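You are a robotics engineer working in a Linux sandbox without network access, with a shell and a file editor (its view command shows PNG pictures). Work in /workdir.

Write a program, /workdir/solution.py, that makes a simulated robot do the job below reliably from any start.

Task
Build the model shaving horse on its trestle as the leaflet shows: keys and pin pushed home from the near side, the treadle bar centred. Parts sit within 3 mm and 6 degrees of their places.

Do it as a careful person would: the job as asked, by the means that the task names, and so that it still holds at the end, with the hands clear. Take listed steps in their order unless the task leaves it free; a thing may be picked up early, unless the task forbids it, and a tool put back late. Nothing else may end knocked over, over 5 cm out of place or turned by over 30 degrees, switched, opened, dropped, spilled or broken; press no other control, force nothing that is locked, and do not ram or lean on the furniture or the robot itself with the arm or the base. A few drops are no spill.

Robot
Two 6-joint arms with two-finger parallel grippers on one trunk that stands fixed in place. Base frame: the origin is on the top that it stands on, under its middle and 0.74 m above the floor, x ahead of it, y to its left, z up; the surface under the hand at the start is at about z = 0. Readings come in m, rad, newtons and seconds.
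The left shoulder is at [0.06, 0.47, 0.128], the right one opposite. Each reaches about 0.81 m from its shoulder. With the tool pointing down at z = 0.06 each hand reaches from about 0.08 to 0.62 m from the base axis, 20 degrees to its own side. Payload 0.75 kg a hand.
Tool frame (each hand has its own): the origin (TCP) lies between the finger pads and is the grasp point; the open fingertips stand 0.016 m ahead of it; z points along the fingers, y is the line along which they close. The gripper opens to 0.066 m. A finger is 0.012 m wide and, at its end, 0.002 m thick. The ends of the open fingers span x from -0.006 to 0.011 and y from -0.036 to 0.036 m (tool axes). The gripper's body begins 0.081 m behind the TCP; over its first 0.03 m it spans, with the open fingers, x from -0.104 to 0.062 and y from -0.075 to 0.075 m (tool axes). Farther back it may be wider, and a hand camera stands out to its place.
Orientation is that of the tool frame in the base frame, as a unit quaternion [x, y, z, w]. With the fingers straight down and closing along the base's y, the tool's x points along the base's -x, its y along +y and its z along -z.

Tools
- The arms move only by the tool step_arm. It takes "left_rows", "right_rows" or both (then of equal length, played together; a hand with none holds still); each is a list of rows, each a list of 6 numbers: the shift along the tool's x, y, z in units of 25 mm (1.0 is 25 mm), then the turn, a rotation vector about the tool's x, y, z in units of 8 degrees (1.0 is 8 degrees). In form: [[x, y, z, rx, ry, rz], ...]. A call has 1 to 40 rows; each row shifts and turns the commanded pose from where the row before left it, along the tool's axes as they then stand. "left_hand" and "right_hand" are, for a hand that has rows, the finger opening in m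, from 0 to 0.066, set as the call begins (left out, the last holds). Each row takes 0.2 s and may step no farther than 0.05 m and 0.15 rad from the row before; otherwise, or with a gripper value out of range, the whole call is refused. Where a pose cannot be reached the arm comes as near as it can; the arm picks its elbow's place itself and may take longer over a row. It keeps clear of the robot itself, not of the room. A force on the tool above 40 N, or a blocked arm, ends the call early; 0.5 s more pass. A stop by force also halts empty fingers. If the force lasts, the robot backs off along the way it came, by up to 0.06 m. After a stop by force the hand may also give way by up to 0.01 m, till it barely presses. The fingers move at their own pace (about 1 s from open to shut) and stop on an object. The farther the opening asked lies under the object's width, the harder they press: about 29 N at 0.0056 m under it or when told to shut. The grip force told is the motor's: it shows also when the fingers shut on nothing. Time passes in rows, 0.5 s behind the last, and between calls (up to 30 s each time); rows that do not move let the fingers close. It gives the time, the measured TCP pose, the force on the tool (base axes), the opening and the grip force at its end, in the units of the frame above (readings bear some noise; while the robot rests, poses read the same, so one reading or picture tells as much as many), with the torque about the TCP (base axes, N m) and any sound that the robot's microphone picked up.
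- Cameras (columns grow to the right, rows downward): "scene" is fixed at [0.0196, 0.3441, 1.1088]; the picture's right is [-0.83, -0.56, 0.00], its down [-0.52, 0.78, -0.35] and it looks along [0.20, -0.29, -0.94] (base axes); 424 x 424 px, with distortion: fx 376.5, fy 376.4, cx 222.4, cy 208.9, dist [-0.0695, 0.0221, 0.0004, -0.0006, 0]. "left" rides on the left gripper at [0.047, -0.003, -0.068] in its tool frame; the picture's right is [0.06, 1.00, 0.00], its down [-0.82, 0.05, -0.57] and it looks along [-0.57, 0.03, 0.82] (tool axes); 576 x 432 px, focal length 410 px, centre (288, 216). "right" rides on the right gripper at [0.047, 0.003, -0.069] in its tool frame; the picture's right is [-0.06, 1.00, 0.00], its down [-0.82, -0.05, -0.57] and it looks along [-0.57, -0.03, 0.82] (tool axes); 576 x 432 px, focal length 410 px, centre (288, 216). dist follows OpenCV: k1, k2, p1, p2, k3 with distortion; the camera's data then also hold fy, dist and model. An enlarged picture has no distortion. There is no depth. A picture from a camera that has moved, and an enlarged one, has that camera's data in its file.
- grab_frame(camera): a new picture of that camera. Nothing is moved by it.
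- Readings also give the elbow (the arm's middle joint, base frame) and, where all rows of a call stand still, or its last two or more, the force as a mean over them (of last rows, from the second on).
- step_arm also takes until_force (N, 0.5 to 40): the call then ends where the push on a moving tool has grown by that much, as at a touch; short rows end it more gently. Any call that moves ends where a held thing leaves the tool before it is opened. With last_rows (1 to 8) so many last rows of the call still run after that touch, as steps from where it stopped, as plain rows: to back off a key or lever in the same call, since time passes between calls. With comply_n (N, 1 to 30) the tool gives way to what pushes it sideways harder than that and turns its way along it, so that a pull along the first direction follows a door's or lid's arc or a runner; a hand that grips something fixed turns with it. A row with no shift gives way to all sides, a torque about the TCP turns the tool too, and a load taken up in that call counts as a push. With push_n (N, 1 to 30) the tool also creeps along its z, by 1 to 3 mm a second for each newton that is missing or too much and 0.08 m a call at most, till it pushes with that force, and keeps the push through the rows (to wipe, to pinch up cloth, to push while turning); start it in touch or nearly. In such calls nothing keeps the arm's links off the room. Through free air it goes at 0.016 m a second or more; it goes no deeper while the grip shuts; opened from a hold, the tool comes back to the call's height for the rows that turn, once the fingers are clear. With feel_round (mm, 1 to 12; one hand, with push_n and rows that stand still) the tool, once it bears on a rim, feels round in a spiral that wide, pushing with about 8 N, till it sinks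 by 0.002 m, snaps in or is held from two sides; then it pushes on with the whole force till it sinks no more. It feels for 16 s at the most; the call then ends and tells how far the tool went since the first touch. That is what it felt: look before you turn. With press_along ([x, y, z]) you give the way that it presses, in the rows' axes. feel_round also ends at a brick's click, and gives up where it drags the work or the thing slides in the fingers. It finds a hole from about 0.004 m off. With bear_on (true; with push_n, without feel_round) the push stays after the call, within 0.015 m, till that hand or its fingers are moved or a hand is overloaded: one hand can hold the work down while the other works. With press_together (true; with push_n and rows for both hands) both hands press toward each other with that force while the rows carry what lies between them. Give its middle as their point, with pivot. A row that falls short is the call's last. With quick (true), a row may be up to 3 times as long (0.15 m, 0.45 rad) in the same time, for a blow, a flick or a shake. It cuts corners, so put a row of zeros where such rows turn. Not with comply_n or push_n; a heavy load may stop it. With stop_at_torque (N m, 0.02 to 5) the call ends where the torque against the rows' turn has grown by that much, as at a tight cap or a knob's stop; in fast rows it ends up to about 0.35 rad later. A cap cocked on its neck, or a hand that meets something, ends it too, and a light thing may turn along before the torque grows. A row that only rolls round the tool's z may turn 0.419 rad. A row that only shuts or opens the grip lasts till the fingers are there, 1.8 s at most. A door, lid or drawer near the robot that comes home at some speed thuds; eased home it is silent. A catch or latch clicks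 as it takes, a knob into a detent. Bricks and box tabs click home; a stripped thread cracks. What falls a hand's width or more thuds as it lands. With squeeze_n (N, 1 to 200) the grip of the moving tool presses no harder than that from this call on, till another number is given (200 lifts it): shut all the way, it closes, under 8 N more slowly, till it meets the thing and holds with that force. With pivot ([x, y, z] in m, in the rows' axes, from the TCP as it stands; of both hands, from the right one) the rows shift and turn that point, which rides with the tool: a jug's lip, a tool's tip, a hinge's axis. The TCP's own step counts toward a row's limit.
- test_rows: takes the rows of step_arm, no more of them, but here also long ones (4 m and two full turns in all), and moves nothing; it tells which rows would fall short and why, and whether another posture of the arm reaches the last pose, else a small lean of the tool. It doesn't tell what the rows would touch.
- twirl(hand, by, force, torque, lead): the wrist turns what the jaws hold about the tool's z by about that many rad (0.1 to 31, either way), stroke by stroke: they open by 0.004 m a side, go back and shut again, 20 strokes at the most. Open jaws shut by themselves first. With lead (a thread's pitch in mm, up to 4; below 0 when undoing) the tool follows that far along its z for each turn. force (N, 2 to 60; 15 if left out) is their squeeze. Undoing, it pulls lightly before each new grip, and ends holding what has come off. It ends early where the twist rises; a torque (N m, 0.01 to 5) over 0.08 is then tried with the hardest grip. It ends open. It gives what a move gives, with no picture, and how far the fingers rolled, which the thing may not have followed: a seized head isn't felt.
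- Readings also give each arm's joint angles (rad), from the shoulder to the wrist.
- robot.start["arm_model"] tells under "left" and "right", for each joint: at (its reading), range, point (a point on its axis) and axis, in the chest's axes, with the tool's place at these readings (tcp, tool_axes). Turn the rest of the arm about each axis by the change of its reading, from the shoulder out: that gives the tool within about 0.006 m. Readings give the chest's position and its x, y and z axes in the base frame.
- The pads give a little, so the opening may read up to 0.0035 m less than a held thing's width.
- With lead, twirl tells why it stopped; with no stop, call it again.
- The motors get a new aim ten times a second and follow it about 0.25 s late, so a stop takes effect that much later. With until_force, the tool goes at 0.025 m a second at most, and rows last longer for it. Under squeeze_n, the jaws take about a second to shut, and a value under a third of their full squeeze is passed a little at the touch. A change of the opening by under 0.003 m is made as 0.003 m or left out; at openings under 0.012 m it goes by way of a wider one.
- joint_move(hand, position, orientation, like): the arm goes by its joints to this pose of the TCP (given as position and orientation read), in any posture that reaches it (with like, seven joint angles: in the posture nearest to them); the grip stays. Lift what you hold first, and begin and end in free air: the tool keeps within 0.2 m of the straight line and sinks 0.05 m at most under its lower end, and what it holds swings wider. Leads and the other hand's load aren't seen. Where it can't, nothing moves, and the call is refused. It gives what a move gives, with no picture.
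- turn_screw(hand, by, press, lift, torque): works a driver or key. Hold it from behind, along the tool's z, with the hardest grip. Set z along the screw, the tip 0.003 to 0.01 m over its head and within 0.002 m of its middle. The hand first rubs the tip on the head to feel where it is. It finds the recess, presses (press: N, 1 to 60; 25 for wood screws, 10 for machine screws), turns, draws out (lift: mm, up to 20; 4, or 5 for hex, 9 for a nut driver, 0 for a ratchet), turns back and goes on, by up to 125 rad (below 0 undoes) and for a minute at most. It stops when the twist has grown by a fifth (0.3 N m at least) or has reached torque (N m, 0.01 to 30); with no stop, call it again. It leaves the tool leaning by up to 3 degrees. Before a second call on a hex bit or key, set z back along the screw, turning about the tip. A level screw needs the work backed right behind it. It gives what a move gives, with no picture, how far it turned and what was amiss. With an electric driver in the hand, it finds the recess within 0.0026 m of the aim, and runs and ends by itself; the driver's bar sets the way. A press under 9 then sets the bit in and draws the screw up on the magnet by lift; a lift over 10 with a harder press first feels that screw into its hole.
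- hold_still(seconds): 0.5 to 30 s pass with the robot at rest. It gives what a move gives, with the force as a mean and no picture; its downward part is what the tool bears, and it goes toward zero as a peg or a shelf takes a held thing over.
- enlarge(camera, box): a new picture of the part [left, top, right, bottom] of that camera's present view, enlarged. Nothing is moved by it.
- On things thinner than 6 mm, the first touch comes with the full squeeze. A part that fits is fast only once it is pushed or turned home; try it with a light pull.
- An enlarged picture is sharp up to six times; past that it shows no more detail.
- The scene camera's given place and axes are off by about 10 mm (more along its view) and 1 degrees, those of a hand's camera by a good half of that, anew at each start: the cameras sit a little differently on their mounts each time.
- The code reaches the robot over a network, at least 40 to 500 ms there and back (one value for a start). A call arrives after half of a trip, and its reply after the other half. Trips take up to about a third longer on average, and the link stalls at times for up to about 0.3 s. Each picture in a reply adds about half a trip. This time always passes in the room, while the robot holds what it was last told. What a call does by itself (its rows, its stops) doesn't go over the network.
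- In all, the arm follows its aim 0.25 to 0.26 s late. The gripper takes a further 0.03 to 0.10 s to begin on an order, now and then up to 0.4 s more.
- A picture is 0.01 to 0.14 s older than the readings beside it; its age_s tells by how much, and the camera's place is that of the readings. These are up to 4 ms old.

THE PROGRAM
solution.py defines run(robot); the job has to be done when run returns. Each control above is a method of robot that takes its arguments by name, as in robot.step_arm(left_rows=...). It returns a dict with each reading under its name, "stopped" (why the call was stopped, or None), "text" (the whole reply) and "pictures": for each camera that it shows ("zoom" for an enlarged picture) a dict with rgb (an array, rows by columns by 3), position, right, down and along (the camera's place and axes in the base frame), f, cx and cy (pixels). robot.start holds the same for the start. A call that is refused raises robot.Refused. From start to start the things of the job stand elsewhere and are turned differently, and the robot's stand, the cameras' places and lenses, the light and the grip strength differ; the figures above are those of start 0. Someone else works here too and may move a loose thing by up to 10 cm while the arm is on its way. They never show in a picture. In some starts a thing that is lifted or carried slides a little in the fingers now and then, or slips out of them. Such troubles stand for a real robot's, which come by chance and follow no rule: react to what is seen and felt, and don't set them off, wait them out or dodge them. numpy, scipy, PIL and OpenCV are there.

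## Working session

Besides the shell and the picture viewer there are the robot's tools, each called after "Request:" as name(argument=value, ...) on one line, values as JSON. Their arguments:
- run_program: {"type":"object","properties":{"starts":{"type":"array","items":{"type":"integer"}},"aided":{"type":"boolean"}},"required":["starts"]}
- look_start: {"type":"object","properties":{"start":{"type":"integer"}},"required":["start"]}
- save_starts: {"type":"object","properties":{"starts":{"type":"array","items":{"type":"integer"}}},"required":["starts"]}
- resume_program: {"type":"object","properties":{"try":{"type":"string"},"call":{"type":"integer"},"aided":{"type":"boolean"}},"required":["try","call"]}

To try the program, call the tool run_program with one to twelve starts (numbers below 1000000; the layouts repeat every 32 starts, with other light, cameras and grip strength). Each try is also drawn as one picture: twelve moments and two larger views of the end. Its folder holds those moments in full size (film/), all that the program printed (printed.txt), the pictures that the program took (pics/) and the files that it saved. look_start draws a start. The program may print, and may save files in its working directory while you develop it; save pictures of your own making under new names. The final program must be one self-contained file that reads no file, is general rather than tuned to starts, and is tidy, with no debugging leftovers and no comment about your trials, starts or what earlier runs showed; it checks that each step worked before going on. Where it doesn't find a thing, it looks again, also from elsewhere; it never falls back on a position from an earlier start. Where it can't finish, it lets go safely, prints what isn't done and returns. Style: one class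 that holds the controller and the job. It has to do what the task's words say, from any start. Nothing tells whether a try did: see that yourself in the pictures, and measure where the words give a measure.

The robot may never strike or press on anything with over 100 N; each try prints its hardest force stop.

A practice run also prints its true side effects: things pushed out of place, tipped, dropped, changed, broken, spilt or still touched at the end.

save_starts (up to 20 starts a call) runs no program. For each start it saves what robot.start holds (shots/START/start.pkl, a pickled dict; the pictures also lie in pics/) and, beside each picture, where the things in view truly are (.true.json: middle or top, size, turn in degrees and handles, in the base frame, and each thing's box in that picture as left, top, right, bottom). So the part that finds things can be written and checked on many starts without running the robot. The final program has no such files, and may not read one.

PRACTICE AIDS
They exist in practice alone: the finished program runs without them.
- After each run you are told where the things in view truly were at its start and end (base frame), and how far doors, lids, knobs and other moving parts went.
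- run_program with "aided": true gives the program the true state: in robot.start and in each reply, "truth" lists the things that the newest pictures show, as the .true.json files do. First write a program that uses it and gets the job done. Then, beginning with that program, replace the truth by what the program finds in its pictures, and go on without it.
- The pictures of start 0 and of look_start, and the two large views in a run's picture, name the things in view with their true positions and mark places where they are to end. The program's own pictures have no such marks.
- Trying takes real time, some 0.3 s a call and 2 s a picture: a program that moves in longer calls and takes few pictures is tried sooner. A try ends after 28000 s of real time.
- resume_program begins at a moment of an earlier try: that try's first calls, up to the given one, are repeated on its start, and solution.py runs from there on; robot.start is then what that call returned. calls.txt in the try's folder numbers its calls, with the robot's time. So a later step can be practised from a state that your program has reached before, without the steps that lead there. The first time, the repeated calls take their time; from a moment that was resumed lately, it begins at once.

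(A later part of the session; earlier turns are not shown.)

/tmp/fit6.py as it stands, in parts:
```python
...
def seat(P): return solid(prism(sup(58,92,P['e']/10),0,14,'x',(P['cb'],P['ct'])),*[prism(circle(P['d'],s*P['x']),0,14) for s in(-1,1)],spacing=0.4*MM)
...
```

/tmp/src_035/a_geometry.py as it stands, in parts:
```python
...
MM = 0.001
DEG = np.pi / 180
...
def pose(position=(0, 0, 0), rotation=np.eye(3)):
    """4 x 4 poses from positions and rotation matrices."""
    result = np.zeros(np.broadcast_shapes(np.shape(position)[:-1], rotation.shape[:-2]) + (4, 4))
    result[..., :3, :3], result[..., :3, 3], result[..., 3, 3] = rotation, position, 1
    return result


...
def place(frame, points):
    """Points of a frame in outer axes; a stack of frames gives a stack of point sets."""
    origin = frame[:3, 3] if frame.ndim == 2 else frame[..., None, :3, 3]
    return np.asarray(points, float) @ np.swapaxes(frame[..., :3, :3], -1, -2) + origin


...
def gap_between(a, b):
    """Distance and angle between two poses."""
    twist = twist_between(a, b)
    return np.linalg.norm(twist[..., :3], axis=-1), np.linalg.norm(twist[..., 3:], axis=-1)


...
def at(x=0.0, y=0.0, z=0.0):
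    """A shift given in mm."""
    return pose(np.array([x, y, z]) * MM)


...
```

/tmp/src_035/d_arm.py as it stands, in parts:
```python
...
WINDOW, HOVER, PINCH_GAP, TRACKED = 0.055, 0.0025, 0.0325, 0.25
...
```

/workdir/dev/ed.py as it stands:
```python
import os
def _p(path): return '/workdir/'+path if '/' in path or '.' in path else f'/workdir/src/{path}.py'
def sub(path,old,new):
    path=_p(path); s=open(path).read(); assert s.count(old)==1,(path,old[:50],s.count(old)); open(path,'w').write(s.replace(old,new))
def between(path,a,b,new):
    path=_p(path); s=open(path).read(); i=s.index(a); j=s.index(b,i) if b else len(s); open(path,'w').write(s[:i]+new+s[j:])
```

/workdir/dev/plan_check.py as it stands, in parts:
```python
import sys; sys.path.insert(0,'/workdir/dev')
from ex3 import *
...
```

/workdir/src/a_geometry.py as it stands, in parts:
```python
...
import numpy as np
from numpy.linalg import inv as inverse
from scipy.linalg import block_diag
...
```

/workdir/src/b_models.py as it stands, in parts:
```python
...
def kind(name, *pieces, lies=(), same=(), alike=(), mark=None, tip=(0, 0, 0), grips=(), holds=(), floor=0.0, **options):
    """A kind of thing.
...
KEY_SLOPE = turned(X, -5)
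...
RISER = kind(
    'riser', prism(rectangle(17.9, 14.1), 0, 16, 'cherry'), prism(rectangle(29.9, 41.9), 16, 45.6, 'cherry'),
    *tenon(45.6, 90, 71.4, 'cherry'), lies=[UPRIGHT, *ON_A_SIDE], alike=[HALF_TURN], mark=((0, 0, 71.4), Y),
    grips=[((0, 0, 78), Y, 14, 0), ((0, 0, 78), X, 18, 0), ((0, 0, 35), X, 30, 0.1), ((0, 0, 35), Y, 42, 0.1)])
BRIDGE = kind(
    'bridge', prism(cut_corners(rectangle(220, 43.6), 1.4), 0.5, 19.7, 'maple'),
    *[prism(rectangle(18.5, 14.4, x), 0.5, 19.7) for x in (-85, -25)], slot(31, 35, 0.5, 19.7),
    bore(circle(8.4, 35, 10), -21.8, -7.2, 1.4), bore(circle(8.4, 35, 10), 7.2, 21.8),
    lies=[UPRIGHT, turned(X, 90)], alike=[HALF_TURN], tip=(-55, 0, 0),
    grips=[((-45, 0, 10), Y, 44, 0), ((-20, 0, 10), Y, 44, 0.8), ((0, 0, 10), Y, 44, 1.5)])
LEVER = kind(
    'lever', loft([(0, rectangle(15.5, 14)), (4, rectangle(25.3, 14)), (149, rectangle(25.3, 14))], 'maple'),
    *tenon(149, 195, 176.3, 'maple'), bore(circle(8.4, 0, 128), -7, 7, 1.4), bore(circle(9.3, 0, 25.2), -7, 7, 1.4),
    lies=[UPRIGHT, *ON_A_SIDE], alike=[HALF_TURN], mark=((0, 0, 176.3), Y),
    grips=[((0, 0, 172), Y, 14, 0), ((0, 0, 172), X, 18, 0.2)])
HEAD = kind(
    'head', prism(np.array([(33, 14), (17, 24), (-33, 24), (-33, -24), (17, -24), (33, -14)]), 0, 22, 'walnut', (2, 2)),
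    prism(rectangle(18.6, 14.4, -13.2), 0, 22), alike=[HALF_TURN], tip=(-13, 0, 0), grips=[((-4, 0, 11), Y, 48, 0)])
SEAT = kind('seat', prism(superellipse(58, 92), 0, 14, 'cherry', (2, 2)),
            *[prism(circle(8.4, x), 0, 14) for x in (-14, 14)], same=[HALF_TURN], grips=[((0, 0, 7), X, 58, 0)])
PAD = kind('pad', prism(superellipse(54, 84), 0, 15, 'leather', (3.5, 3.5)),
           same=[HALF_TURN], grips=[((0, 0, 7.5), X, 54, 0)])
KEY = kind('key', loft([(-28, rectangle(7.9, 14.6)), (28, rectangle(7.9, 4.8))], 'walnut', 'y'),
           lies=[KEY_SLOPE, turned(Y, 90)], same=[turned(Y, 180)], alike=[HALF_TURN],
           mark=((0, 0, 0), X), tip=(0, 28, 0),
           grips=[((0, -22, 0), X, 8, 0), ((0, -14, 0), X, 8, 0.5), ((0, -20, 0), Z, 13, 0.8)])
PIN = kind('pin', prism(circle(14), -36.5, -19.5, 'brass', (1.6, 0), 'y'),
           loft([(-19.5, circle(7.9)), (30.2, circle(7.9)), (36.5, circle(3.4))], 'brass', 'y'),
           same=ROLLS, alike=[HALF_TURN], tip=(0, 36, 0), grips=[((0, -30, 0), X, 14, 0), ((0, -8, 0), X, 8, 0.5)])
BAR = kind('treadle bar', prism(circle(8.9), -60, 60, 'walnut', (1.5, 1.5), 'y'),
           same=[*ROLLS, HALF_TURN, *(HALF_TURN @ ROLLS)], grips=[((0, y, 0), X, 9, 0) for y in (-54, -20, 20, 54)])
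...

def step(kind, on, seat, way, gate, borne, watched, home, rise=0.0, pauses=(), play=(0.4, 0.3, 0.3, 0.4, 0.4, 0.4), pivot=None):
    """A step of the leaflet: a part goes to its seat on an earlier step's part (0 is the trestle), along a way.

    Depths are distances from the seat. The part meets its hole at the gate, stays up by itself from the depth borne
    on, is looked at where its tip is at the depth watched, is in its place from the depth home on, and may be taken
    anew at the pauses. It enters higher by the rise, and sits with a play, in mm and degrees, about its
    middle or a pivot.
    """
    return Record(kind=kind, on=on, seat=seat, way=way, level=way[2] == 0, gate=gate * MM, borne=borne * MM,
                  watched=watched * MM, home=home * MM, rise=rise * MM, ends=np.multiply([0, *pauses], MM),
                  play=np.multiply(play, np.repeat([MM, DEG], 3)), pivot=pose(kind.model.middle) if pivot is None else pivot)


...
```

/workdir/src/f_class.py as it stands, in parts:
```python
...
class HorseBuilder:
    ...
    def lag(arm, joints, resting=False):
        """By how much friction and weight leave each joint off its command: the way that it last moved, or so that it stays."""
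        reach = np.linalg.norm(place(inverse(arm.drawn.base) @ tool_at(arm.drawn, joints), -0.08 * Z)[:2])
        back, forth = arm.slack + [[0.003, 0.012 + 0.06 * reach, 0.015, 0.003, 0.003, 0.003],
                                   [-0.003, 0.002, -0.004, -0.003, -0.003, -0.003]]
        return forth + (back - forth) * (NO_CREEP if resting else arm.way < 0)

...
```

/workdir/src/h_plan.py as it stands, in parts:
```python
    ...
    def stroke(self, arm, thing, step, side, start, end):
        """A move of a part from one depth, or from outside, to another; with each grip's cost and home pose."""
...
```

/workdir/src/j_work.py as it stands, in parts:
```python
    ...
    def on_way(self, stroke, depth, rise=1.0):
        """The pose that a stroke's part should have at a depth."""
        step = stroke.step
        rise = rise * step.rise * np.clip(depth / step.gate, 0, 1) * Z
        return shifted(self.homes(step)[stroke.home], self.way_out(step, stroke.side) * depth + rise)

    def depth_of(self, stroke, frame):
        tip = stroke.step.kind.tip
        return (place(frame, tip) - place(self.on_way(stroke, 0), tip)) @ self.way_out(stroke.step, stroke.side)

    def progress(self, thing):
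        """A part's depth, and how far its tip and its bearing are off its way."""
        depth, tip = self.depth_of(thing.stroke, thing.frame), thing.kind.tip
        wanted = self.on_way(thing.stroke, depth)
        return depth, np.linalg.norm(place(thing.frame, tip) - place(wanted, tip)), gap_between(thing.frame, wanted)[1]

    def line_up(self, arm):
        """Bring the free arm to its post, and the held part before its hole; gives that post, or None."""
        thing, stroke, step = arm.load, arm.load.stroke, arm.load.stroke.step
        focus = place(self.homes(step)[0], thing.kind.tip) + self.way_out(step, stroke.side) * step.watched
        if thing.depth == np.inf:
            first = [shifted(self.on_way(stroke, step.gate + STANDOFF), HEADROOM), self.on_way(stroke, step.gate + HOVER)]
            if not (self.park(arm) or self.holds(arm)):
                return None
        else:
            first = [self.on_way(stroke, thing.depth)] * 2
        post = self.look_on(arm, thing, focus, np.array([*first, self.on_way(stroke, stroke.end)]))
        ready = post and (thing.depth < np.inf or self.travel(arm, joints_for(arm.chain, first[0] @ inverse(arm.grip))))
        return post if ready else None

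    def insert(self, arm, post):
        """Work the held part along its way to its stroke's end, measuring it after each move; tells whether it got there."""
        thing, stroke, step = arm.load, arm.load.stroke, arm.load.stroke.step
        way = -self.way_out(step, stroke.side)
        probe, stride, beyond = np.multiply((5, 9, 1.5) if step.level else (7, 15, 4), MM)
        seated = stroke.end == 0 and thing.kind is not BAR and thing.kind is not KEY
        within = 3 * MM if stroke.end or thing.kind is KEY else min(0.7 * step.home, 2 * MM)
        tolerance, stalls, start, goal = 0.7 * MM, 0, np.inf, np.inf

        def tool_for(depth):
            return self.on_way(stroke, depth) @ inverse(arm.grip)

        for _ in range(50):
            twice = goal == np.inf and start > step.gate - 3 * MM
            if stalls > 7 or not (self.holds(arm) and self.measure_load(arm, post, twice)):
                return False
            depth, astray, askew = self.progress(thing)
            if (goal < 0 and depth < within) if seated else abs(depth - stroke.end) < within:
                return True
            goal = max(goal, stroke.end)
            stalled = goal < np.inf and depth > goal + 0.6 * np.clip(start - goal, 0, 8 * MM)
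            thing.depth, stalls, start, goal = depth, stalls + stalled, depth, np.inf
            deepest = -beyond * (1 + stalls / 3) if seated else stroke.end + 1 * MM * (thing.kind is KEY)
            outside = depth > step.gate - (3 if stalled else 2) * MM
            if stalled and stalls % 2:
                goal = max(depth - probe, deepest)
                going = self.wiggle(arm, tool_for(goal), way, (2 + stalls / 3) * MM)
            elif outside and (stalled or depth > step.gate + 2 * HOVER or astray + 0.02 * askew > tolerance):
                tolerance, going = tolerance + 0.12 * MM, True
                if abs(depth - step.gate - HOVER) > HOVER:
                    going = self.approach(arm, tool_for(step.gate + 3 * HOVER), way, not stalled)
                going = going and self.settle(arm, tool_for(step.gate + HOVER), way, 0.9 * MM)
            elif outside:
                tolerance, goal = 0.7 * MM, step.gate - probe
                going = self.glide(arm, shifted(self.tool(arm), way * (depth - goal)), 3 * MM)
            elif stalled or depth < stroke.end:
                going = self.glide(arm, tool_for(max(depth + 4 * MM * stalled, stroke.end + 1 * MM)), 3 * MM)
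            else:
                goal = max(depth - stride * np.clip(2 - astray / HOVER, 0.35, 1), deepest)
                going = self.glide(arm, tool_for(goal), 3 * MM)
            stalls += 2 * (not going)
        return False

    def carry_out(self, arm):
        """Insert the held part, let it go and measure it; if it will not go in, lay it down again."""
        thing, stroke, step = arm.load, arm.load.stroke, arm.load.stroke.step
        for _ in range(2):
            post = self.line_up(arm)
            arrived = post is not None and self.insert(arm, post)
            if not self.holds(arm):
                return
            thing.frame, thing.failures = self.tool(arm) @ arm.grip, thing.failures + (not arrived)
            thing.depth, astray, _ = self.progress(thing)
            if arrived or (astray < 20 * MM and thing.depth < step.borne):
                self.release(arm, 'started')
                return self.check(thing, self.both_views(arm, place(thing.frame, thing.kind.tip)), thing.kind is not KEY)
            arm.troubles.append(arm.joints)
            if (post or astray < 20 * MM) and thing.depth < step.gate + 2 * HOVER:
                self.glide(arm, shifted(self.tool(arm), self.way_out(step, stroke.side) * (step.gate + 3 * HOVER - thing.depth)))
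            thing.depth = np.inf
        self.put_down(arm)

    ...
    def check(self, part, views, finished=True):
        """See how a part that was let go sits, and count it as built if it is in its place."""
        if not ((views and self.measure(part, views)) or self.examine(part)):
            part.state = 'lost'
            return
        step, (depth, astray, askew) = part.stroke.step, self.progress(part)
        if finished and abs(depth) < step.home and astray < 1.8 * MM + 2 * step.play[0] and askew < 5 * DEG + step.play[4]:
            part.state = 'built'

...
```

```bash
cd /workdir && ./ins 035 '' 12 | cut -c1-220; du -sh runs; df -h /workdir | tail -1
```

```text
102 riser L 119 +92 True 40(2.7|1.6) 17(2.8|2.1) 18(0.6|1.2) 16(1.5|1.2) 19(1.8|1.3) 15(1.6|1.0) 18(1.3|1.1) 15(0.6|0.9) 8(0.6|1.0) 1(0.4|1.2)
102 riser L 248 +42 True 40(1.1|0.8) 16(1.0|0.1) 16(0.1|0.9) 10(0.7|0.9) 1(0.7|0.3)
102 bridge L 323 +158 True 63(6.5|1.4) 47(1.0|1.5) 48(2.5|0.6) 48(2.4|2.6) 49(2.1|1.0) 47(1.6|3.5) ..6.. 49(5.4|1.4) 47(1.5|3.0) 39(0.8|1.0) 21(0.6|0.5) 3(0.6|1.8) 0(0.7|1.7)
103 riser L 118 +76 True 37(0.8|1.8) 19(2.0|0.8) 15(1.5|1.2) 18(1.0|0.7) 16(1.2|1.0) 17(1.6|0.2) 16(0.8|1.1) 10(0.4|0.4) 1(0.1|0.8)
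103 riser L 232 +26 True 37(2.6|1.6) 15(0.5|0.4) 8(0.6|0.6) 1(0.9|1.2)
103 bridge L 289 +170 True 65(2.3|1.2) 45(2.3|1.4) 44(2.4|1.6) 45(1.7|0.2) 45(1.4|1.6) 44(3.1|1.9) ..11.. 45(2.6|1.9) 45(1.7|1.0) 38(1.0|0.9) 28(0.9|1.7) 14(0.7|1.1) 2(0.9|1.8)
103 key L 533 +68 False 51(7.2|3.9) 40(1.6|2.7) 41(5.7|4.7) 39(3.0|4.9) 38(2.1|6.2) 38(0.3|5.4) 32(2.2|4.4)
103 key L 608 +101 False 52(5.4|5.4) 39(1.0|5.7) 36(3.0|4.2) 40(4.6|6.1) 38(3.9|6.2) 39(1.8|6.4) 39(1.3|4.9) 37(2.2|5.6) 40(0.8|4.7) 31(1.8|5.7) 23(2.7|4.5)
103 key L 809 +90 True 55(3.4|1.7) 36(1.1|1.8) 38(1.5|2.5) 38(2.1|1.6) 37(1.6|2.3) 36(2.6|2.1) ..2.. 37(0.4|2.6) 32(1.6|1.9) 23(0.3|1.8) 15(0.8|1.4) 6(0.3|1.0) 2(0.6|1.4)
103 key L 978 +42 True 51(7.0|2.0) 38(1.2|1.4) 37(1.0|2.3) 38(0.4|1.9) 30(0.2|2.1) 20(1.0|1.4) 10(1.1|1.6) 2(1.3|2.0)
103 lever L 1071 +84 True 158(2.2|1.3) 141(0.9|1.4) 142(1.7|2.3) 140(3.0|2.3) 142(1.7|3.4) 141(1.1|2.9) ..4.. 68(0.8|1.5) 51(1.1|1.6) 35(1.0|1.7) 19(0.4|0.8) 4(0.2|1.8) -0(0.5|1.3)
103 pin R 1186 +53 True 67(8.1|0.5) 56(1.6|0.1) 57(1.2|0.9) 57(0.3|0.3) 50(0.7|1.1) 42(0.6|0.8) 33(0.2|1.3) 25(0.1|0.9) 16(0.1|0.9) 7(0.3|1.0) 1(0.4|0.2)
103 treadle bar R 1272 +44 True 81(6.0|1.7) 68(0.9|1.7) 68(3.0|0.7) 70(0.3|1.7) 61(2.3|4.5) 52(3.0|3.7) 46(1.3|3.6) 40(0.5|3.3)
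103 treadle bar L 1343 +23 True 40(2.0|1.6) 34(0.8|2.0) 26(0.5|2.0) 23(3.8|2.3) W 19(2.8|2.5) 14(0.4|1.5) 10(1.1|1.6)
103 treadle bar L 1428 +12 True 11(1.7|2.4) 4(2.5|3.1) -0(1.1|2.9)
103 head R 1503 +91 True 67(1.5|2.8) 50(2.8|3.7) 51(3.4|4.1) 50(2.6|3.8) 51(0.5|2.8) 48(1.5|3.2) 52(1.8|3.1) 49(0.6|2.8) 40(0.9|3.0) 24(0.9|2.5) 10(0.8|2.2) 0(0.6|2.6)
103 key L 1626 +41 True 48(7.8|2.0) 37(0.4|1.8) 31(0.5|1.1) 22(0.6|1.0) 15(0.2|1.2) 7(4.3|2.9) 5(1.1|3.0) 4(1.5|3.0) W 3(0.3|2.2) 4(0.8|1.8) 3(0.7|2.0)
103 seat R 1720 +21 True 41(1.4|0.4) 23(0.0|0.2) 14(0.1|1.0) 1(0.4|0.8)
103 pad R 1774 +84 True 28(1.1|1.9) 8(1.1|2.8) 10(6.2|3.1) 6(4.9|1.5) 10(5.3|3.7) 7(3.2|1.3) 10(3.9|3.8) 0(0.4|1.0) 0(0.2|0.9)
106 riser L 120 +27 True 38(4.8|3.0) 20(0.0|1.7) 7(0.1|1.8) 1(0.0|1.4)
106 riser L 185 +32 True 36(4.1|0.7) 15(1.9|1.8) 18(0.6|1.3) 8(1.1|1.3) 0(0.6|1.3)
106 bridge L 250 +75 True 65(0.8|2.1) 46(7.5|7.1) 45(6.0|0.6) 46(4.8|4.4) 45(5.0|0.7) 44(0.9|2.5) 37(0.7|1.7) 25(1.7|1.6) 9(0.0|1.1) 0(0.6|0.7)
106 key L 390 +154 True 51(3.5|1.3) 39(2.1|2.5) 39(1.5|2.8) 35(1.7|3.4) 37(2.3|4.5) 37(2.2|3.4) ..8.. 38(1.6|3.0) 32(1.5|1.1) 23(0.3|1.8) 13(0.4|1.5) 8(0.5|1.6) 2(1.0|1.5)
106 key L 656 +83 True 50(9.5|2.5) 37(0.8|2.8) 38(0.7|2.5) 36(1.5|3.0) 39(1.4|2.8) 37(0.3|2.5) ..1.. 38(0.4|2.2) 32(2.1|0.8) 22(0.1|1.3) 12(0.6|1.1) 3(0.6|1.3) 2(0.5|0.4)
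106 lever L 889 +66 False 157(14.6|1.1) 140(0.9|0.9) 142(1.9|0.5) 140(1.6|0.8) 145(3.0|1.1) 142(0.7|1.8)
106 lever L 961 +5 False 
133 riser L 114 +49 True 39(0.6|1.9) 18(2.1|0.2) 17(1.4|1.5) 15(0.4|0.4) 11(0.3|1.2) 1(0.3|1.0)
133 riser L 199 +48 True 37(0.9|2.1) 18(1.0|0.7) 15(1.2|1.5) 18(0.9|1.4) 10(1.3|1.2) 1(1.3|1.1)
133 bridge L 278 +152 True 65(1.1|1.1) 47(1.0|0.8) 47(1.6|1.7) 48(2.2|0.8) 47(2.0|2.2) 48(1.7|0.7) ..5.. 47(1.8|0.6) 49(0.4|1.6) 39(0.9|0.3) 23(0.7|1.3) 7(1.1|2.2) 1(1.5|2.5)
133 key L 502 +72 True 54(8.1|0.4) 42(6.1|5.2) 36(3.4|1.2) 36(1.2|1.5) 37(0.4|1.8) 32(0.4|1.6) 22(0.7|0.7) 14(0.5|1.4) 5(0.4|0.6) 2(0.3|0.3)
133 key L 658 +57 True 52(10.7|1.2) 38(1.5|0.4) 37(1.1|1.0) 36(0.6|1.0) 32(0.7|0.4) 23(0.2|0.6) 15(0.7|0.5) 8(0.1|0.8) 3(0.3|0.9) 2(0.4|0.9)
133 lever L 808 +51 True 154(4.9|0.5) 141(0.7|0.5) 130(0.1|1.4) 114(1.2|1.3) 100(2.0|1.1) 88(0.7|1.3) ..1.. 59(0.8|0.4) 43(0.9|0.4) 28(0.9|0.4) 16(0.8|0.9) 3(1.0|0.3) -0(0.2|0.4)
133 pin R 892 +61 True 67(2.4|0.4) 57(1.1|0.3) 57(1.2|1.1) 57(0.6|0.4) 51(0.8|0.3) 42(0.2|0.2) 35(0.5|0.6) 24(0.4|0.4) 15(0.4|0.7) 8(0.2|0.6) -0(0.9|0.9)
133 treadle bar R 987 +56 True 79(7.0|6.0) 72(5.6|2.5) 68(4.4|1.4) 68(0.2|3.1) 62(3.3|2.5) 56(1.8|2.4) 50(1.3|2.2) 41(1.4|2.5)
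133 treadle bar L 1071 +20 True 40(2.6|0.1) 32(0.7|0.5) 24(0.5|1.3) 16(0.3|1.3) 5(0.9|0.6) -1(1.2|1.2)
133 head R 1206 +133 True 66(0.9|2.0) 50(1.7|3.7) 52(3.6|2.6) 51(1.6|3.3) 52(1.5|2.5) 50(2.2|3.5) ..4.. 44(1.0|2.8) W 37(0.7|2.7) 25(0.5|2.7) 5(0.9|2.6) 0(0.1|1.9)
5.7G	runs
/dev/vda        252G  7.6G   74G  10% /
```

```bash
cd /workdir && cat > /tmp/e2.py <<'EOF'
import sys; sys.path.insert(0,'/workdir/dev')
from ed import *
between('b_models','def step(kind, on,',None,'''def step(kind, on, seat, way, gate, borne, watched, home, catch, rise=0.0, pauses=(), play=(0.4, 0.3, 0.3, 0.4, 0.4, 0.4),
         pivot=None):
    """A step of the leaflet: a part goes to its seat on an earlier step's part (0 is the trestle), along a way.

    Depths are distances from the seat. The part meets its hole at the gate, stays up by itself from the depth borne
    on, is looked at where its tip is at the depth watched, is in its place from the depth home on, and may be taken
    anew at the pauses. It enters higher by the rise, is caught by the bevels if its tip is no farther off than the
    catch, along x and across that, and sits with a play, in mm and degrees, about its middle or a pivot.
    """
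    return Record(kind=kind, on=on, seat=seat, way=way, level=way[2] == 0, gate=gate * MM, borne=borne * MM,
                  watched=watched * MM, home=home * MM, catch=np.repeat(catch, [1, 2]) * MM, rise=rise * MM,
                  ends=np.multiply([0, *pauses], MM), play=np.multiply(play, np.repeat([MM, DEG], 3)),
                  pivot=pose(kind.model.middle) if pivot is None else pivot)


def key_step(on, height, rise):
    return step(KEY, on, at(0, 1, height) @ KEY_SLOPE, Y, 36, 16, 36, 1.8, (1, 2.2), rise, play=(0.4, 1.5, 0.5, 1, 2, 1.5))


# Till the first key holds its tail down, the bridge hangs forward and tilts the risers with it.
LEAFLET_STEPS = (
    *[step(RISER, 0, at(x, 0, 90.8), -Z, 16, 8, 25, 2.8, (1.2, 1.2), play=(0.7, 0.3, 0.4, 0.4, 1.2, 0.5)) for x in (-155, -95)],
    step(BRIDGE, 0, at(-70, 0, 136.4), -Z, 44.2, 34, 25, 7, (2, 1.2), play=(1.2, 0.4, 0.7, 0.6, 1.8, 0.4)),
    key_step(1, 70.3, 5), key_step(2, 70.3, 3.5),
    step(LEVER, 0, at(-34.6, 0, 18.2), -Z, 138, 120, 114, 2.8, (2.8, 1.1), play=(1.2, 0.3, 0.7, 0.3, 2.5, 0.6), pivot=at(z=128)),
    step(PIN, 3, at(35, -3.6, 10), Y, 54.7, 30, 55, 2, (1.8, 1.8), pauses=(12, 26), play=(0.3, 1, 0.3, 0.5, 0, 0.5)),
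    step(BAR, 6, at(0, 0, 25.2), Y, 67, 46, 7, 1.8, (1.4, 1.4), pauses=(10, 20, 31, 41), play=(0.3, 1.5, 0.4, 2, 0, 2)),
    step(HEAD, 6, at(13.2, 0, 149), -Z, 46, 36, 30, 2.8, (2, 1.1), play=(0.4, 0.3, 0.4, 0.7, 1, 1)), key_step(6, 175.3, 3.5),
    step(SEAT, 0, at(130, 0, 106.8), -Z, 21.5, 14, 15, 2.2, (1.4, 1.4)),
    step(PAD, 0, at(130, 0, 120.8), -Z, 7.5, 4, 8, 2.2, (1.4, 1.4)))
''')
between('j_work','    def progress(self, thing):','    def line_up(','''    def progress(self, thing):
        """A part's depth, how far its tip is off its way, in the trestle's axes, and by which angle it is turned off it."""
        depth, tip = self.depth_of(thing.stroke, thing.frame), thing.kind.tip
        wanted = self.on_way(thing.stroke, depth)
        return depth, (place(thing.frame, tip) - place(wanted, tip)) @ self.trestle.frame[:3, :3], gap_between(thing.frame, wanted)[1]

''')
sub('j_work',"tolerance, stalls, start, goal = 0.7 * MM, 0, np.inf, np.inf","tolerance, stalls, start, goal = 1.0, 0, np.inf, np.inf")
sub('j_work',"depth, astray, askew = self.progress(thing)\n            if (goal","depth, off, askew = self.progress(thing)\n            if (goal")
sub('j_work',"astray + 0.02 * askew > tolerance):\n                tolerance, going = tolerance + 0.12 * MM, True","length([*off / step.catch, askew / (3 * DEG)]) > tolerance):\n                tolerance, going = tolerance + 0.15, True")
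sub('j_work',"tolerance, goal = 0.7 * MM, step.gate - probe","tolerance, goal = 0.8, step.gate - probe")
sub('j_work',"np.clip(2 - astray / HOVER, 0.35, 1)","np.clip(2 - length(off) / HOVER, 0.35, 1)")
sub('j_work',"""            thing.depth, astray, _ = self.progress(thing)
            if arrived or (astray < 20 * MM and""","""            thing.depth, off, _ = self.progress(thing)
            if arrived or (length(off) < 20 * MM and""")
sub('j_work',"if (post or astray < 20 * MM) and","if (post or length(off) < 20 * MM) and")
sub('j_work',"step, (depth, astray, askew) = part.stroke.step","step, (depth, off, askew) = part.stroke.step")
sub('j_work',"and astray < 1.8 * MM + 2 * step.play[0]","and length(off) < 1.8 * MM + 2 * step.play[0]")
sub('a_geometry',"from numpy.linalg import inv as inverse","from numpy.linalg import inv as inverse, norm as length")
EOF
python3 /tmp/e2.py && sed -i 's/np\.linalg\.norm(/length(/g' src/*.py && grep -n '\blength\b' src/*.py | grep -v 'length(' 
```

```text
src/a_geometry.py:13:from numpy.linalg import inv as inverse, norm as length
src/b_models.py:23:def slot(length, x, low, high):
src/b_models.py:25:    return loft([(low, rectangle(length, 14.4, x)), (high - 2, rectangle(length, 14.4, x)), (high, rectangle(length + 4, 14.4, x))])
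src/b_models.py:56:    *[prism(rectangle(length, 14.5, x), 85.5, 106.8) for x, length in ((-155, 18.6), (-95, 18.6), (-27.8, 42))],
src/b_models.py:61:             *[prism(rectangle(length, 15.5, x), 8, 24) for x, length in ((-60, 19.5), (0, 19.5), (60, 27.5))],
```

```bash
cd /workdir && (nohup ./mon.sh > /tmp/mon.txt 2>&1 &) ; sleep 2; cat /tmp/mon.txt
```

```text
06:30:38 0.21 380 3604 30/00:02:27 
```

Request:
run_program(starts=[128,130,135,138,139,141,142,143], aided=true)

```text
start 128: the program ran to its end; ended at 2614 s after 1305 calls; force stops 0; side effects: none; picture: runs/036_start128/film.png
truly, at the start (base frame, m): model trestle middle [0.34, 0.033, 0.064], turned -94.0 degrees; cherry riser middle [0.43, 0.501, 0.045], turned 5.0 degrees; cherry riser middle [0.548, 0.141, 0.045], turned 131.0 degrees; slotted bridge middle [0.318, 0.433, 0.01], turned -103.0 degrees; maple lever middle [0.513, 0.342, 0.105], turned -88.0 degrees; walnut horse head middle [0.376, -0.287, 0.011], turned -72.0 degrees; brass pivot pin middle [0.194, -0.229, 0.016], turned -81.0 degrees; walnut treadle bar middle [0.204, -0.271, 0.016], turned -81.0 degrees; tapered walnut key middle [0.21, -0.312, 0.017], turned -81.0 degrees; tapered walnut key middle [0.217, -0.353, 0.017], turned -81.0 degrees; cherry seat board middle [0.342, -0.429, 0.007], turned -8.0 degrees; green leather seat pad middle [0.086, 0.279, 0.008], turned 148.0 degrees; slotted block middle [0.511, 0.402, 0.012], turned -88.0 degrees; pin rest middle [0.21, -0.312, 0.007], turned -81.0 degrees; leaflet middle [0.641, -0.135, 0.133], turned -92.0 degrees
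truly, at the end (base frame, m): model trestle middle [0.341, 0.033, 0.064], turned -94.0 degrees; cherry riser middle [0.351, 0.187, 0.137], turned -94.0 degrees; cherry riser middle [0.347, 0.127, 0.136], turned -94.0 degrees; slotted bridge middle [0.346, 0.102, 0.147], turned -94.0 degrees; maple lever middle [0.343, 0.067, 0.116], turned -94.0 degrees; walnut horse head middle [0.342, 0.054, 0.178], turned -94.0 degrees; brass pivot pin middle [0.339, 0.067, 0.146], turned -94.0 degrees; walnut treadle bar middle [0.344, 0.068, 0.044], turned 86.0 degrees; tapered walnut key middle [0.348, 0.127, 0.162], turned -94.0 degrees; tapered walnut key middle [0.343, 0.066, 0.194], turned -94.0 degrees; tapered walnut key middle [0.352, 0.186, 0.163], turned -94.0 degrees; cherry seat board middle [0.332, -0.096, 0.114], turned -94.0 degrees; green leather seat pad middle [0.331, -0.097, 0.129], turned -94.0 degrees; pin rest middle [0.21, -0.313, 0.007], turned -81.0 degrees; slotted block middle [0.511, 0.402, 0.012], turned -88.0 degrees; paint carton middle [0.319, -0.655, 0.01], turned -86.0 degrees
truly, parts that move: tan card box left front ear turns from 90 (shut) to 0 (open) degrees: -0 at the start, -0 to -0 on the way, -0 at the end; tan card box inner wall turns from 90 (shut) to 0 (open) degrees: -0 at the start, -0 to -0 on the way, -0 at the end; tan card box wall top turns from 90 (shut) to 0 (open) degrees: -0 at the start, -0 to -0 on the way, -0 at the end; tan card box front wall turns from 90 (shut) to 0 (open) degrees: -0 at the start, -0 to -0 on the way, -0 at the end
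The shaving horse is built.

start 130: the program ran to its end; ended at 2624 s after 1262 calls; force stops 0; side effects: none; picture: runs/036_start130/film.png
truly, at the start (base frame, m): model trestle middle [0.367, 0.035, 0.064], turned -90.0 degrees; cherry riser middle [0.55, 0.147, 0.045], turned -36.0 degrees; cherry riser middle [0.403, 0.314, 0.045], turned 166.0 degrees; slotted bridge middle [0.285, 0.381, 0.01], turned -62.0 degrees; maple lever middle [0.482, 0.32, 0.105], turned -81.0 degrees; walnut horse head middle [0.461, -0.232, 0.011], turned -105.0 degrees; brass pivot pin middle [0.344, -0.215, 0.016], turned -89.0 degrees; walnut treadle bar middle [0.348, -0.257, 0.016], turned -89.0 degrees; tapered walnut key middle [0.156, -0.291, 0.005], turned -89.0 degrees; tapered walnut key middle [0.438, -0.419, 0.005], turned -27.0 degrees; cherry seat board middle [0.44, -0.337, 0.007], turned 100.0 degrees; green leather seat pad middle [0.182, 0.106, 0.008], turned -140.0 degrees; pin rest middle [0.348, -0.299, 0.007], turned -89.0 degrees; leaflet middle [0.635, -0.128, 0.133], turned -89.0 degrees; slotted block middle [0.473, 0.379, 0.012], turned -81.0 degrees
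truly, at the end (base frame, m): model trestle middle [0.367, 0.035, 0.064], turned -90.0 degrees; cherry riser middle [0.367, 0.189, 0.137], turned -90.0 degrees; cherry riser middle [0.367, 0.13, 0.136], turned -91.0 degrees; slotted bridge middle [0.367, 0.104, 0.147], turned -90.0 degrees; maple lever middle [0.367, 0.07, 0.116], turned -90.0 degrees; walnut horse head middle [0.367, 0.056, 0.178], turned -90.0 degrees; brass pivot pin middle [0.363, 0.069, 0.146], turned -90.0 degrees; walnut treadle bar middle [0.366, 0.07, 0.044], turned 90.0 degrees; tapered walnut key middle [0.366, 0.129, 0.162], turned -90.0 degrees; tapered walnut key middle [0.367, 0.069, 0.194], turned -91.0 degrees; tapered walnut key middle [0.368, 0.189, 0.163], turned -90.0 degrees; cherry seat board middle [0.367, -0.095, 0.114], turned 90.0 degrees; green leather seat pad middle [0.367, -0.094, 0.129], turned 90.0 degrees; pin rest middle [0.348, -0.3, 0.007], turned -89.0 degrees; slotted block middle [0.473, 0.379, 0.012], turned -81.0 degrees; paint carton middle [0.319, -0.655, 0.01], turned -86.0 degrees
truly, parts that move: tan card box left front ear turns from 90 (shut) to 0 (open) degrees: -0 at the start, -0 to -0 on the way, -0 at the end; tan card box inner wall turns from 90 (shut) to 0 (open) degrees: -0 at the start, -0 to -0 on the way, -0 at the end; tan card box wall top turns from 90 (shut) to 0 (open) degrees: -0 at the start, -0 to -0 on the way, -0 at the end
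The shaving horse is built.

start 135: the program ran to its end; ended at 3180 s after 1374 calls; force stops 0; side effects: none; picture: runs/036_start135/film.png
truly, at the start (base frame, m): model trestle middle [0.339, 0.032, 0.064], turned -90.0 degrees; cherry riser middle [0.439, 0.451, 0.045], turned -46.0 degrees; cherry riser middle [0.489, 0.012, 0.045], turned -74.0 degrees; slotted bridge middle [0.316, 0.408, 0.01], turned -97.0 degrees; maple lever middle [0.544, 0.266, 0.105], turned -101.0 degrees; walnut horse head middle [0.462, -0.451, 0.011], turned -105.0 degrees; walnut treadle bar middle [0.242, -0.259, 0.016], turned -78.0 degrees; tapered walnut key middle [0.251, -0.3, 0.017], turned -78.0 degrees; tapered walnut key middle [0.366, -0.417, 0.005], turned 116.0 degrees; tapered walnut key middle [0.208, -0.441, 0.005], turned 57.0 degrees; cherry seat board middle [0.42, -0.274, 0.007], turned 25.0 degrees; green leather seat pad middle [0.192, 0.129, 0.008], turned 37.0 degrees; pin rest middle [0.251, -0.3, 0.007], turned -78.0 degrees; leaflet middle [0.635, -0.111, 0.133], turned -89.0 degrees; slotted block middle [0.555, 0.324, 0.012], turned -101.0 degrees
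truly, at the end (base frame, m): model trestle middle [0.34, 0.033, 0.064], turned -90.0 degrees; cherry riser middle [0.34, 0.187, 0.137], turned -89.0 degrees; cherry riser middle [0.34, 0.127, 0.136], turned -90.0 degrees; slotted bridge middle [0.341, 0.102, 0.147], turned -90.0 degrees; maple lever middle [0.341, 0.066, 0.116], turned -90.0 degrees; walnut horse head middle [0.341, 0.053, 0.178], turned -90.0 degrees; brass pivot pin middle [0.337, 0.067, 0.146], turned -90.0 degrees; walnut treadle bar middle [0.341, 0.066, 0.044], turned 91.0 degrees; tapered walnut key middle [0.341, 0.186, 0.163], turned -89.0 degrees; tapered walnut key middle [0.341, 0.126, 0.162], turned -89.0 degrees; tapered walnut key middle [0.341, 0.066, 0.194], turned -90.0 degrees; cherry seat board middle [0.341, -0.097, 0.114], turned 90.0 degrees; green leather seat pad middle [0.34, -0.097, 0.129], turned -90.0 degrees; pin rest middle [0.251, -0.301, 0.007], turned -77.0 degrees; slotted block middle [0.555, 0.324, 0.012], turned -101.0 degrees; paint carton middle [0.319, -0.655, 0.01], turned -86.0 degrees
truly, parts that move: tan card box left front ear turns from 90 (shut) to 0 (open) degrees: -0 at the start, -0 to -0 on the way, -0 at the end; tan card box inner wall turns from 90 (shut) to 0 (open) degrees: -0 at the start, -0 to -0 on the way, -0 at the end; tan card box wall top turns from 90 (shut) to 0 (open) degrees: -0 at the start, -0 to -0 on the way, -0 at the end
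The shaving horse is built.

start 138: the program ran to its end; ended at 3396 s after 1696 calls; force stops 0; side effects: none; picture: runs/036_start138/film.png
truly, at the start (base frame, m): model trestle middle [0.357, 0.039, 0.064], turned -92.0 degrees; cherry riser middle [0.664, 0.357, 0.045], turned -21.0 degrees; cherry riser middle [0.509, 0.271, 0.045], turned -62.0 degrees; slotted bridge middle [0.314, 0.387, 0.01], turned -81.0 degrees; maple lever middle [0.446, 0.349, 0.105], turned -96.0 degrees; walnut horse head middle [0.462, -0.267, 0.011], turned 126.0 degrees; brass pivot pin middle [0.336, -0.235, 0.016], turned -93.0 degrees; walnut treadle bar middle [0.337, -0.277, 0.016], turned -93.0 degrees; tapered walnut key middle [0.335, -0.319, 0.017], turned -93.0 degrees; tapered walnut key middle [0.144, -0.304, 0.005], turned 134.0 degrees; cherry seat board middle [0.441, -0.39, 0.007], turned 88.0 degrees; green leather seat pad middle [0.179, 0.368, 0.008], turned 12.0 degrees; pin rest middle [0.335, -0.319, 0.007], turned -93.0 degrees; leaflet middle [0.636, -0.184, 0.133], turned -94.0 degrees; slotted block middle [0.452, 0.408, 0.012], turned -96.0 degrees
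truly, at the end (base frame, m): model trestle middle [0.358, 0.039, 0.064], turned -92.0 degrees; cherry riser middle [0.361, 0.133, 0.136], turned -93.0 degrees; cherry riser middle [0.364, 0.193, 0.137], turned -93.0 degrees; slotted bridge middle [0.36, 0.108, 0.147], turned -93.0 degrees; maple lever middle [0.359, 0.073, 0.116], turned -92.0 degrees; walnut horse head middle [0.462, -0.267, 0.011], turned 126.0 degrees; brass pivot pin middle [0.35, 0.074, 0.146], turned -92.0 degrees; walnut treadle bar middle [0.327, 0.075, 0.041], turned 90.0 degrees; tapered walnut key middle [0.362, 0.193, 0.164], turned -93.0 degrees; tapered walnut key middle [0.36, 0.133, 0.162], turned -95.0 degrees; tapered walnut key middle [0.222, -0.477, 0.005], turned 59.0 degrees; cherry seat board middle [0.441, -0.39, 0.007], turned 88.0 degrees; green leather seat pad middle [0.179, 0.368, 0.008], turned 12.0 degrees; pin rest middle [0.334, -0.319, 0.007], turned -93.0 degrees; slotted block middle [0.452, 0.409, 0.012], turned -96.0 degrees; paint carton middle [0.319, -0.655, 0.01], turned -86.0 degrees
truly, parts that move: tan card box left front ear turns from 90 (shut) to 0 (open) degrees: -0 at the start, -0 to -0 on the way, -0 at the end; tan card box inner wall turns from 90 (shut) to 0 (open) degrees: -0 at the start, -0 to -0 on the way, -0 at the end; tan card box wall top turns from 90 (shut) to 0 (open) degrees: -0 at the start, -0 to -0 on the way, -0 at the end; tan card box front wall turns from 90 (shut) to 0 (open) degrees: -0 at the start, -0 to -0 on the way, -0 at the end
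Not in place: treadle bar, head, key, seat, pad.

start 139: the program did not end by itself; ended at 218 s after 89 calls; force stops 0; side effects: none; picture: runs/036_start139/film.png
truly, at the start (base frame, m): model trestle middle [0.403, 0.051, 0.064], turned -89.0 degrees; cherry riser middle [0.415, 0.419, 0.045], turned 96.0 degrees; cherry riser middle [0.578, 0.186, 0.045], turned -141.0 degrees; slotted bridge middle [0.188, 0.344, 0.01], turned 80.0 degrees; maple lever middle [0.55, 0.322, 0.105], turned -70.0 degrees; walnut horse head middle [0.208, -0.369, 0.011], turned 131.0 degrees; brass pivot pin middle [0.372, -0.204, 0.016], turned -100.0 degrees; walnut treadle bar middle [0.368, -0.246, 0.016], turned -100.0 degrees; tapered walnut key middle [0.361, -0.288, 0.017], turned -100.0 degrees; tapered walnut key middle [0.227, -0.274, 0.005], turned -174.0 degrees; cherry seat board middle [0.571, -0.43, 0.007], turned 175.0 degrees; green leather seat pad middle [0.271, 0.131, 0.008], turned -126.0 degrees; pin rest middle [0.361, -0.288, 0.007], turned -100.0 degrees; leaflet middle [0.608, -0.136, 0.133], turned -97.0 degrees; slotted block middle [0.529, 0.378, 0.012], turned -70.0 degrees
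truly, at the end (base frame, m): model trestle middle [0.403, 0.051, 0.064], turned -89.0 degrees; cherry riser middle [0.415, 0.419, 0.045], turned 96.0 degrees; cherry riser middle [0.578, 0.186, 0.045], turned -141.0 degrees; slotted bridge middle [0.188, 0.344, 0.01], turned 80.0 degrees; maple lever middle [0.55, 0.322, 0.105], turned -70.0 degrees; walnut horse head middle [0.208, -0.369, 0.011], turned 131.0 degrees; brass pivot pin middle [0.372, -0.204, 0.016], turned -100.0 degrees; walnut treadle bar middle [0.368, -0.246, 0.016], turned -100.0 degrees; tapered walnut key middle [0.361, -0.288, 0.017], turned -100.0 degrees; tapered walnut key middle [0.227, -0.274, 0.005], turned -174.0 degrees; tapered walnut key middle [0.313, -0.426, 0.005], turned -46.0 degrees; cherry seat board middle [0.571, -0.43, 0.007], turned 175.0 degrees; green leather seat pad middle [0.271, 0.131, 0.008], turned -126.0 degrees; pin rest middle [0.361, -0.288, 0.007], turned -100.0 degrees; slotted block middle [0.529, 0.378, 0.012], turned -70.0 degrees; leaflet middle [0.608, -0.136, 0.133], turned -97.0 degrees
truly, parts that move: tan card box left front ear turns from 90 (shut) to 0 (open) degrees: -0 at the start, -0 to -0 on the way, -0 at the end; tan card box inner wall turns from 90 (shut) to 0 (open) degrees: -0 at the start, -0 to -0 on the way, -0 at the end

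start 141: the program ran to its end; ended at 2393 s after 1132 calls; force stops 0; side effects: none; picture: runs/036_start141/film.png
truly, at the start (base frame, m): model trestle middle [0.336, -0.009, 0.064], turned -95.0 degrees; cherry riser middle [0.134, 0.069, 0.045], turned -137.0 degrees; cherry riser middle [0.515, 0.183, 0.045], turned -129.0 degrees; slotted bridge middle [0.247, 0.386, 0.01], turned -78.0 degrees; maple lever middle [0.38, 0.313, 0.105], turned -95.0 degrees; walnut horse head middle [0.146, -0.169, 0.011], turned -171.0 degrees; brass pivot pin middle [0.284, -0.296, 0.016], turned -89.0 degrees; walnut treadle bar middle [0.288, -0.338, 0.016], turned -89.0 degrees; tapered walnut key middle [0.393, -0.258, 0.005], turned -45.0 degrees; tapered walnut key middle [0.405, -0.354, 0.005], turned -160.0 degrees; cherry seat board middle [0.138, -0.312, 0.007], turned -163.0 degrees; green leather seat pad middle [0.094, 0.263, 0.008], turned 78.0 degrees; leaflet middle [0.581, -0.116, 0.133], turned -91.0 degrees; pin rest middle [0.288, -0.38, 0.007], turned -89.0 degrees; slotted block middle [0.385, 0.373, 0.012], turned -95.0 degrees
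truly, at the end (base frame, m): model trestle middle [0.336, -0.009, 0.064], turned -95.0 degrees; cherry riser middle [0.344, 0.085, 0.136], turned -95.0 degrees; cherry riser middle [0.35, 0.144, 0.137], turned -95.0 degrees; slotted bridge middle [0.342, 0.059, 0.147], turned -95.0 degrees; maple lever middle [0.339, 0.025, 0.116], turned -95.0 degrees; walnut horse head middle [0.338, 0.011, 0.178], turned -95.0 degrees; brass pivot pin middle [0.335, 0.025, 0.146], turned -95.0 degrees; walnut treadle bar middle [0.338, 0.026, 0.044], turned 85.0 degrees; tapered walnut key middle [0.343, 0.084, 0.162], turned -95.0 degrees; tapered walnut key middle [0.194, -0.05, 0.005], turned 127.0 degrees; tapered walnut key middle [0.346, 0.144, 0.163], turned -94.0 degrees; cherry seat board middle [0.138, -0.312, 0.007], turned -163.0 degrees; green leather seat pad middle [0.094, 0.263, 0.008], turned 78.0 degrees; slotted block middle [0.384, 0.373, 0.012], turned -95.0 degrees; pin rest middle [0.288, -0.38, 0.007], turned -90.0 degrees; leaflet middle [0.581, -0.116, 0.133], turned -91.0 degrees
truly, parts that move: tan card box inner wall turns from 90 (shut) to 0 (open) degrees: -0 at the start, -0 to -0 on the way, -0 at the end; tan card box left front ear turns from 90 (shut) to 0 (open) degrees: -0 at the start, -0 to -0 on the way, -0 at the end

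start 142: the program ran to its end; ended at 2488 s after 1216 calls; force stops 0; side effects: none; picture: runs/036_start142/film.png
truly, at the start (base frame, m): model trestle middle [0.386, -0.012, 0.064], turned -87.0 degrees; cherry riser middle [0.296, 0.261, 0.045], turned 73.0 degrees; cherry riser middle [0.453, 0.484, 0.045], turned -157.0 degrees; slotted bridge middle [0.267, 0.409, 0.01], turned -152.0 degrees; maple lever middle [0.555, 0.205, 0.105], turned -93.0 degrees; walnut horse head middle [0.195, -0.184, 0.011], turned 142.0 degrees; brass pivot pin middle [0.355, -0.257, 0.016], turned -87.0 degrees; walnut treadle bar middle [0.36, -0.299, 0.016], turned -87.0 degrees; tapered walnut key middle [0.362, -0.341, 0.017], turned -87.0 degrees; tapered walnut key middle [0.215, -0.423, 0.005], turned -157.0 degrees; tapered walnut key middle [0.264, -0.508, 0.005], turned 22.0 degrees; cherry seat board middle [0.453, -0.412, 0.007], turned -81.0 degrees; green leather seat pad middle [0.166, -0.031, 0.008], turned -84.0 degrees; pin rest middle [0.362, -0.341, 0.007], turned -87.0 degrees; leaflet middle [0.629, -0.231, 0.133], turned -90.0 degrees; slotted block middle [0.559, 0.265, 0.012], turned -93.0 degrees
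truly, at the end (base frame, m): model trestle middle [0.386, -0.012, 0.064], turned -87.0 degrees; cherry riser middle [0.381, 0.082, 0.136], turned -88.0 degrees; cherry riser middle [0.378, 0.142, 0.137], turned -87.0 degrees; slotted bridge middle [0.383, 0.056, 0.147], turned -87.0 degrees; maple lever middle [0.384, 0.022, 0.116], turned -87.0 degrees; tapered walnut key middle [0.381, 0.081, 0.162], turned -87.0 degrees; tapered walnut key middle [0.385, 0.021, 0.194], turned -88.0 degrees; tapered walnut key middle [0.38, 0.141, 0.163], turned -87.0 degrees; cherry seat board middle [0.393, -0.142, 0.114], turned -86.0 degrees; green leather seat pad middle [0.393, -0.142, 0.129], turned 93.0 degrees; pin rest middle [0.362, -0.342, 0.007], turned -87.0 degrees; leaflet middle [0.629, -0.231, 0.133], turned -90.0 degrees; slotted block middle [0.559, 0.265, 0.012], turned -93.0 degrees
truly, parts that move: tan card box inner wall turns from 90 (shut) to 0 (open) degrees: -0 at the start, -0 to -0 on the way, -0 at the end; tan card box wall top turns from 90 (shut) to 0 (open) degrees: -0 at the start, -0 to -0 on the way, -0 at the end; tan card box left front ear turns from 90 (shut) to 0 (open) degrees: -0 at the start, -0 to -0 on the way, -0 at the end
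The shaving horse is built.

start 143: the program did not end by itself; ended at 200 s after 89 calls; force stops 0; side effects: none; picture: runs/036_start143/film.png
truly, at the start (base frame, m): model trestle middle [0.339, 0.026, 0.064], turned -89.0 degrees; cherry riser middle [0.608, 0.395, 0.045], turned -28.0 degrees; cherry riser middle [0.376, 0.283, 0.045], turned 39.0 degrees; slotted bridge middle [0.24, 0.371, 0.01], turned -90.0 degrees; maple lever middle [0.455, 0.313, 0.105], turned -92.0 degrees; walnut horse head middle [0.474, -0.029, 0.011], turned -174.0 degrees; brass pivot pin middle [0.363, -0.225, 0.016], turned -91.0 degrees; walnut treadle bar middle [0.365, -0.267, 0.016], turned -91.0 degrees; tapered walnut key middle [0.468, -0.201, 0.005], turned -86.0 degrees; tapered walnut key middle [0.364, -0.351, 0.017], turned -91.0 degrees; tapered walnut key middle [0.262, -0.378, 0.005], turned -139.0 degrees; cherry seat board middle [0.264, -0.505, 0.007], turned 105.0 degrees; green leather seat pad middle [0.553, 0.168, 0.008], turned -83.0 degrees; pin rest middle [0.365, -0.309, 0.007], turned -91.0 degrees; slotted block middle [0.457, 0.373, 0.012], turned -92.0 degrees; leaflet middle [0.643, -0.176, 0.133], turned -89.0 degrees
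truly, at the end (base frame, m): model trestle middle [0.339, 0.026, 0.064], turned -89.0 degrees; cherry riser middle [0.608, 0.395, 0.045], turned -28.0 degrees; cherry riser middle [0.376, 0.283, 0.045], turned 39.0 degrees; slotted bridge middle [0.24, 0.371, 0.01], turned -90.0 degrees; maple lever middle [0.455, 0.313, 0.105], turned -92.0 degrees; walnut horse head middle [0.474, -0.029, 0.011], turned -174.0 degrees; brass pivot pin middle [0.363, -0.225, 0.016], turned -91.0 degrees; walnut treadle bar middle [0.365, -0.267, 0.016], turned -91.0 degrees; tapered walnut key middle [0.468, -0.201, 0.005], turned -86.0 degrees; tapered walnut key middle [0.364, -0.351, 0.017], turned -91.0 degrees; tapered walnut key middle [0.262, -0.378, 0.005], turned -139.0 degrees; cherry seat board middle [0.264, -0.505, 0.007], turned 105.0 degrees; green leather seat pad middle [0.553, 0.168, 0.008], turned -83.0 degrees; pin rest middle [0.365, -0.309, 0.007], turned -91.0 degrees; slotted block middle [0.457, 0.373, 0.012], turned -92.0 degrees; paint carton middle [0.319, -0.655, 0.01], turned -86.0 degrees
truly, parts that move: tan card box inner wall turns from 90 (shut) to 0 (open) degrees: -0 at the start, -0 to -0 on the way, -0 at the end
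```

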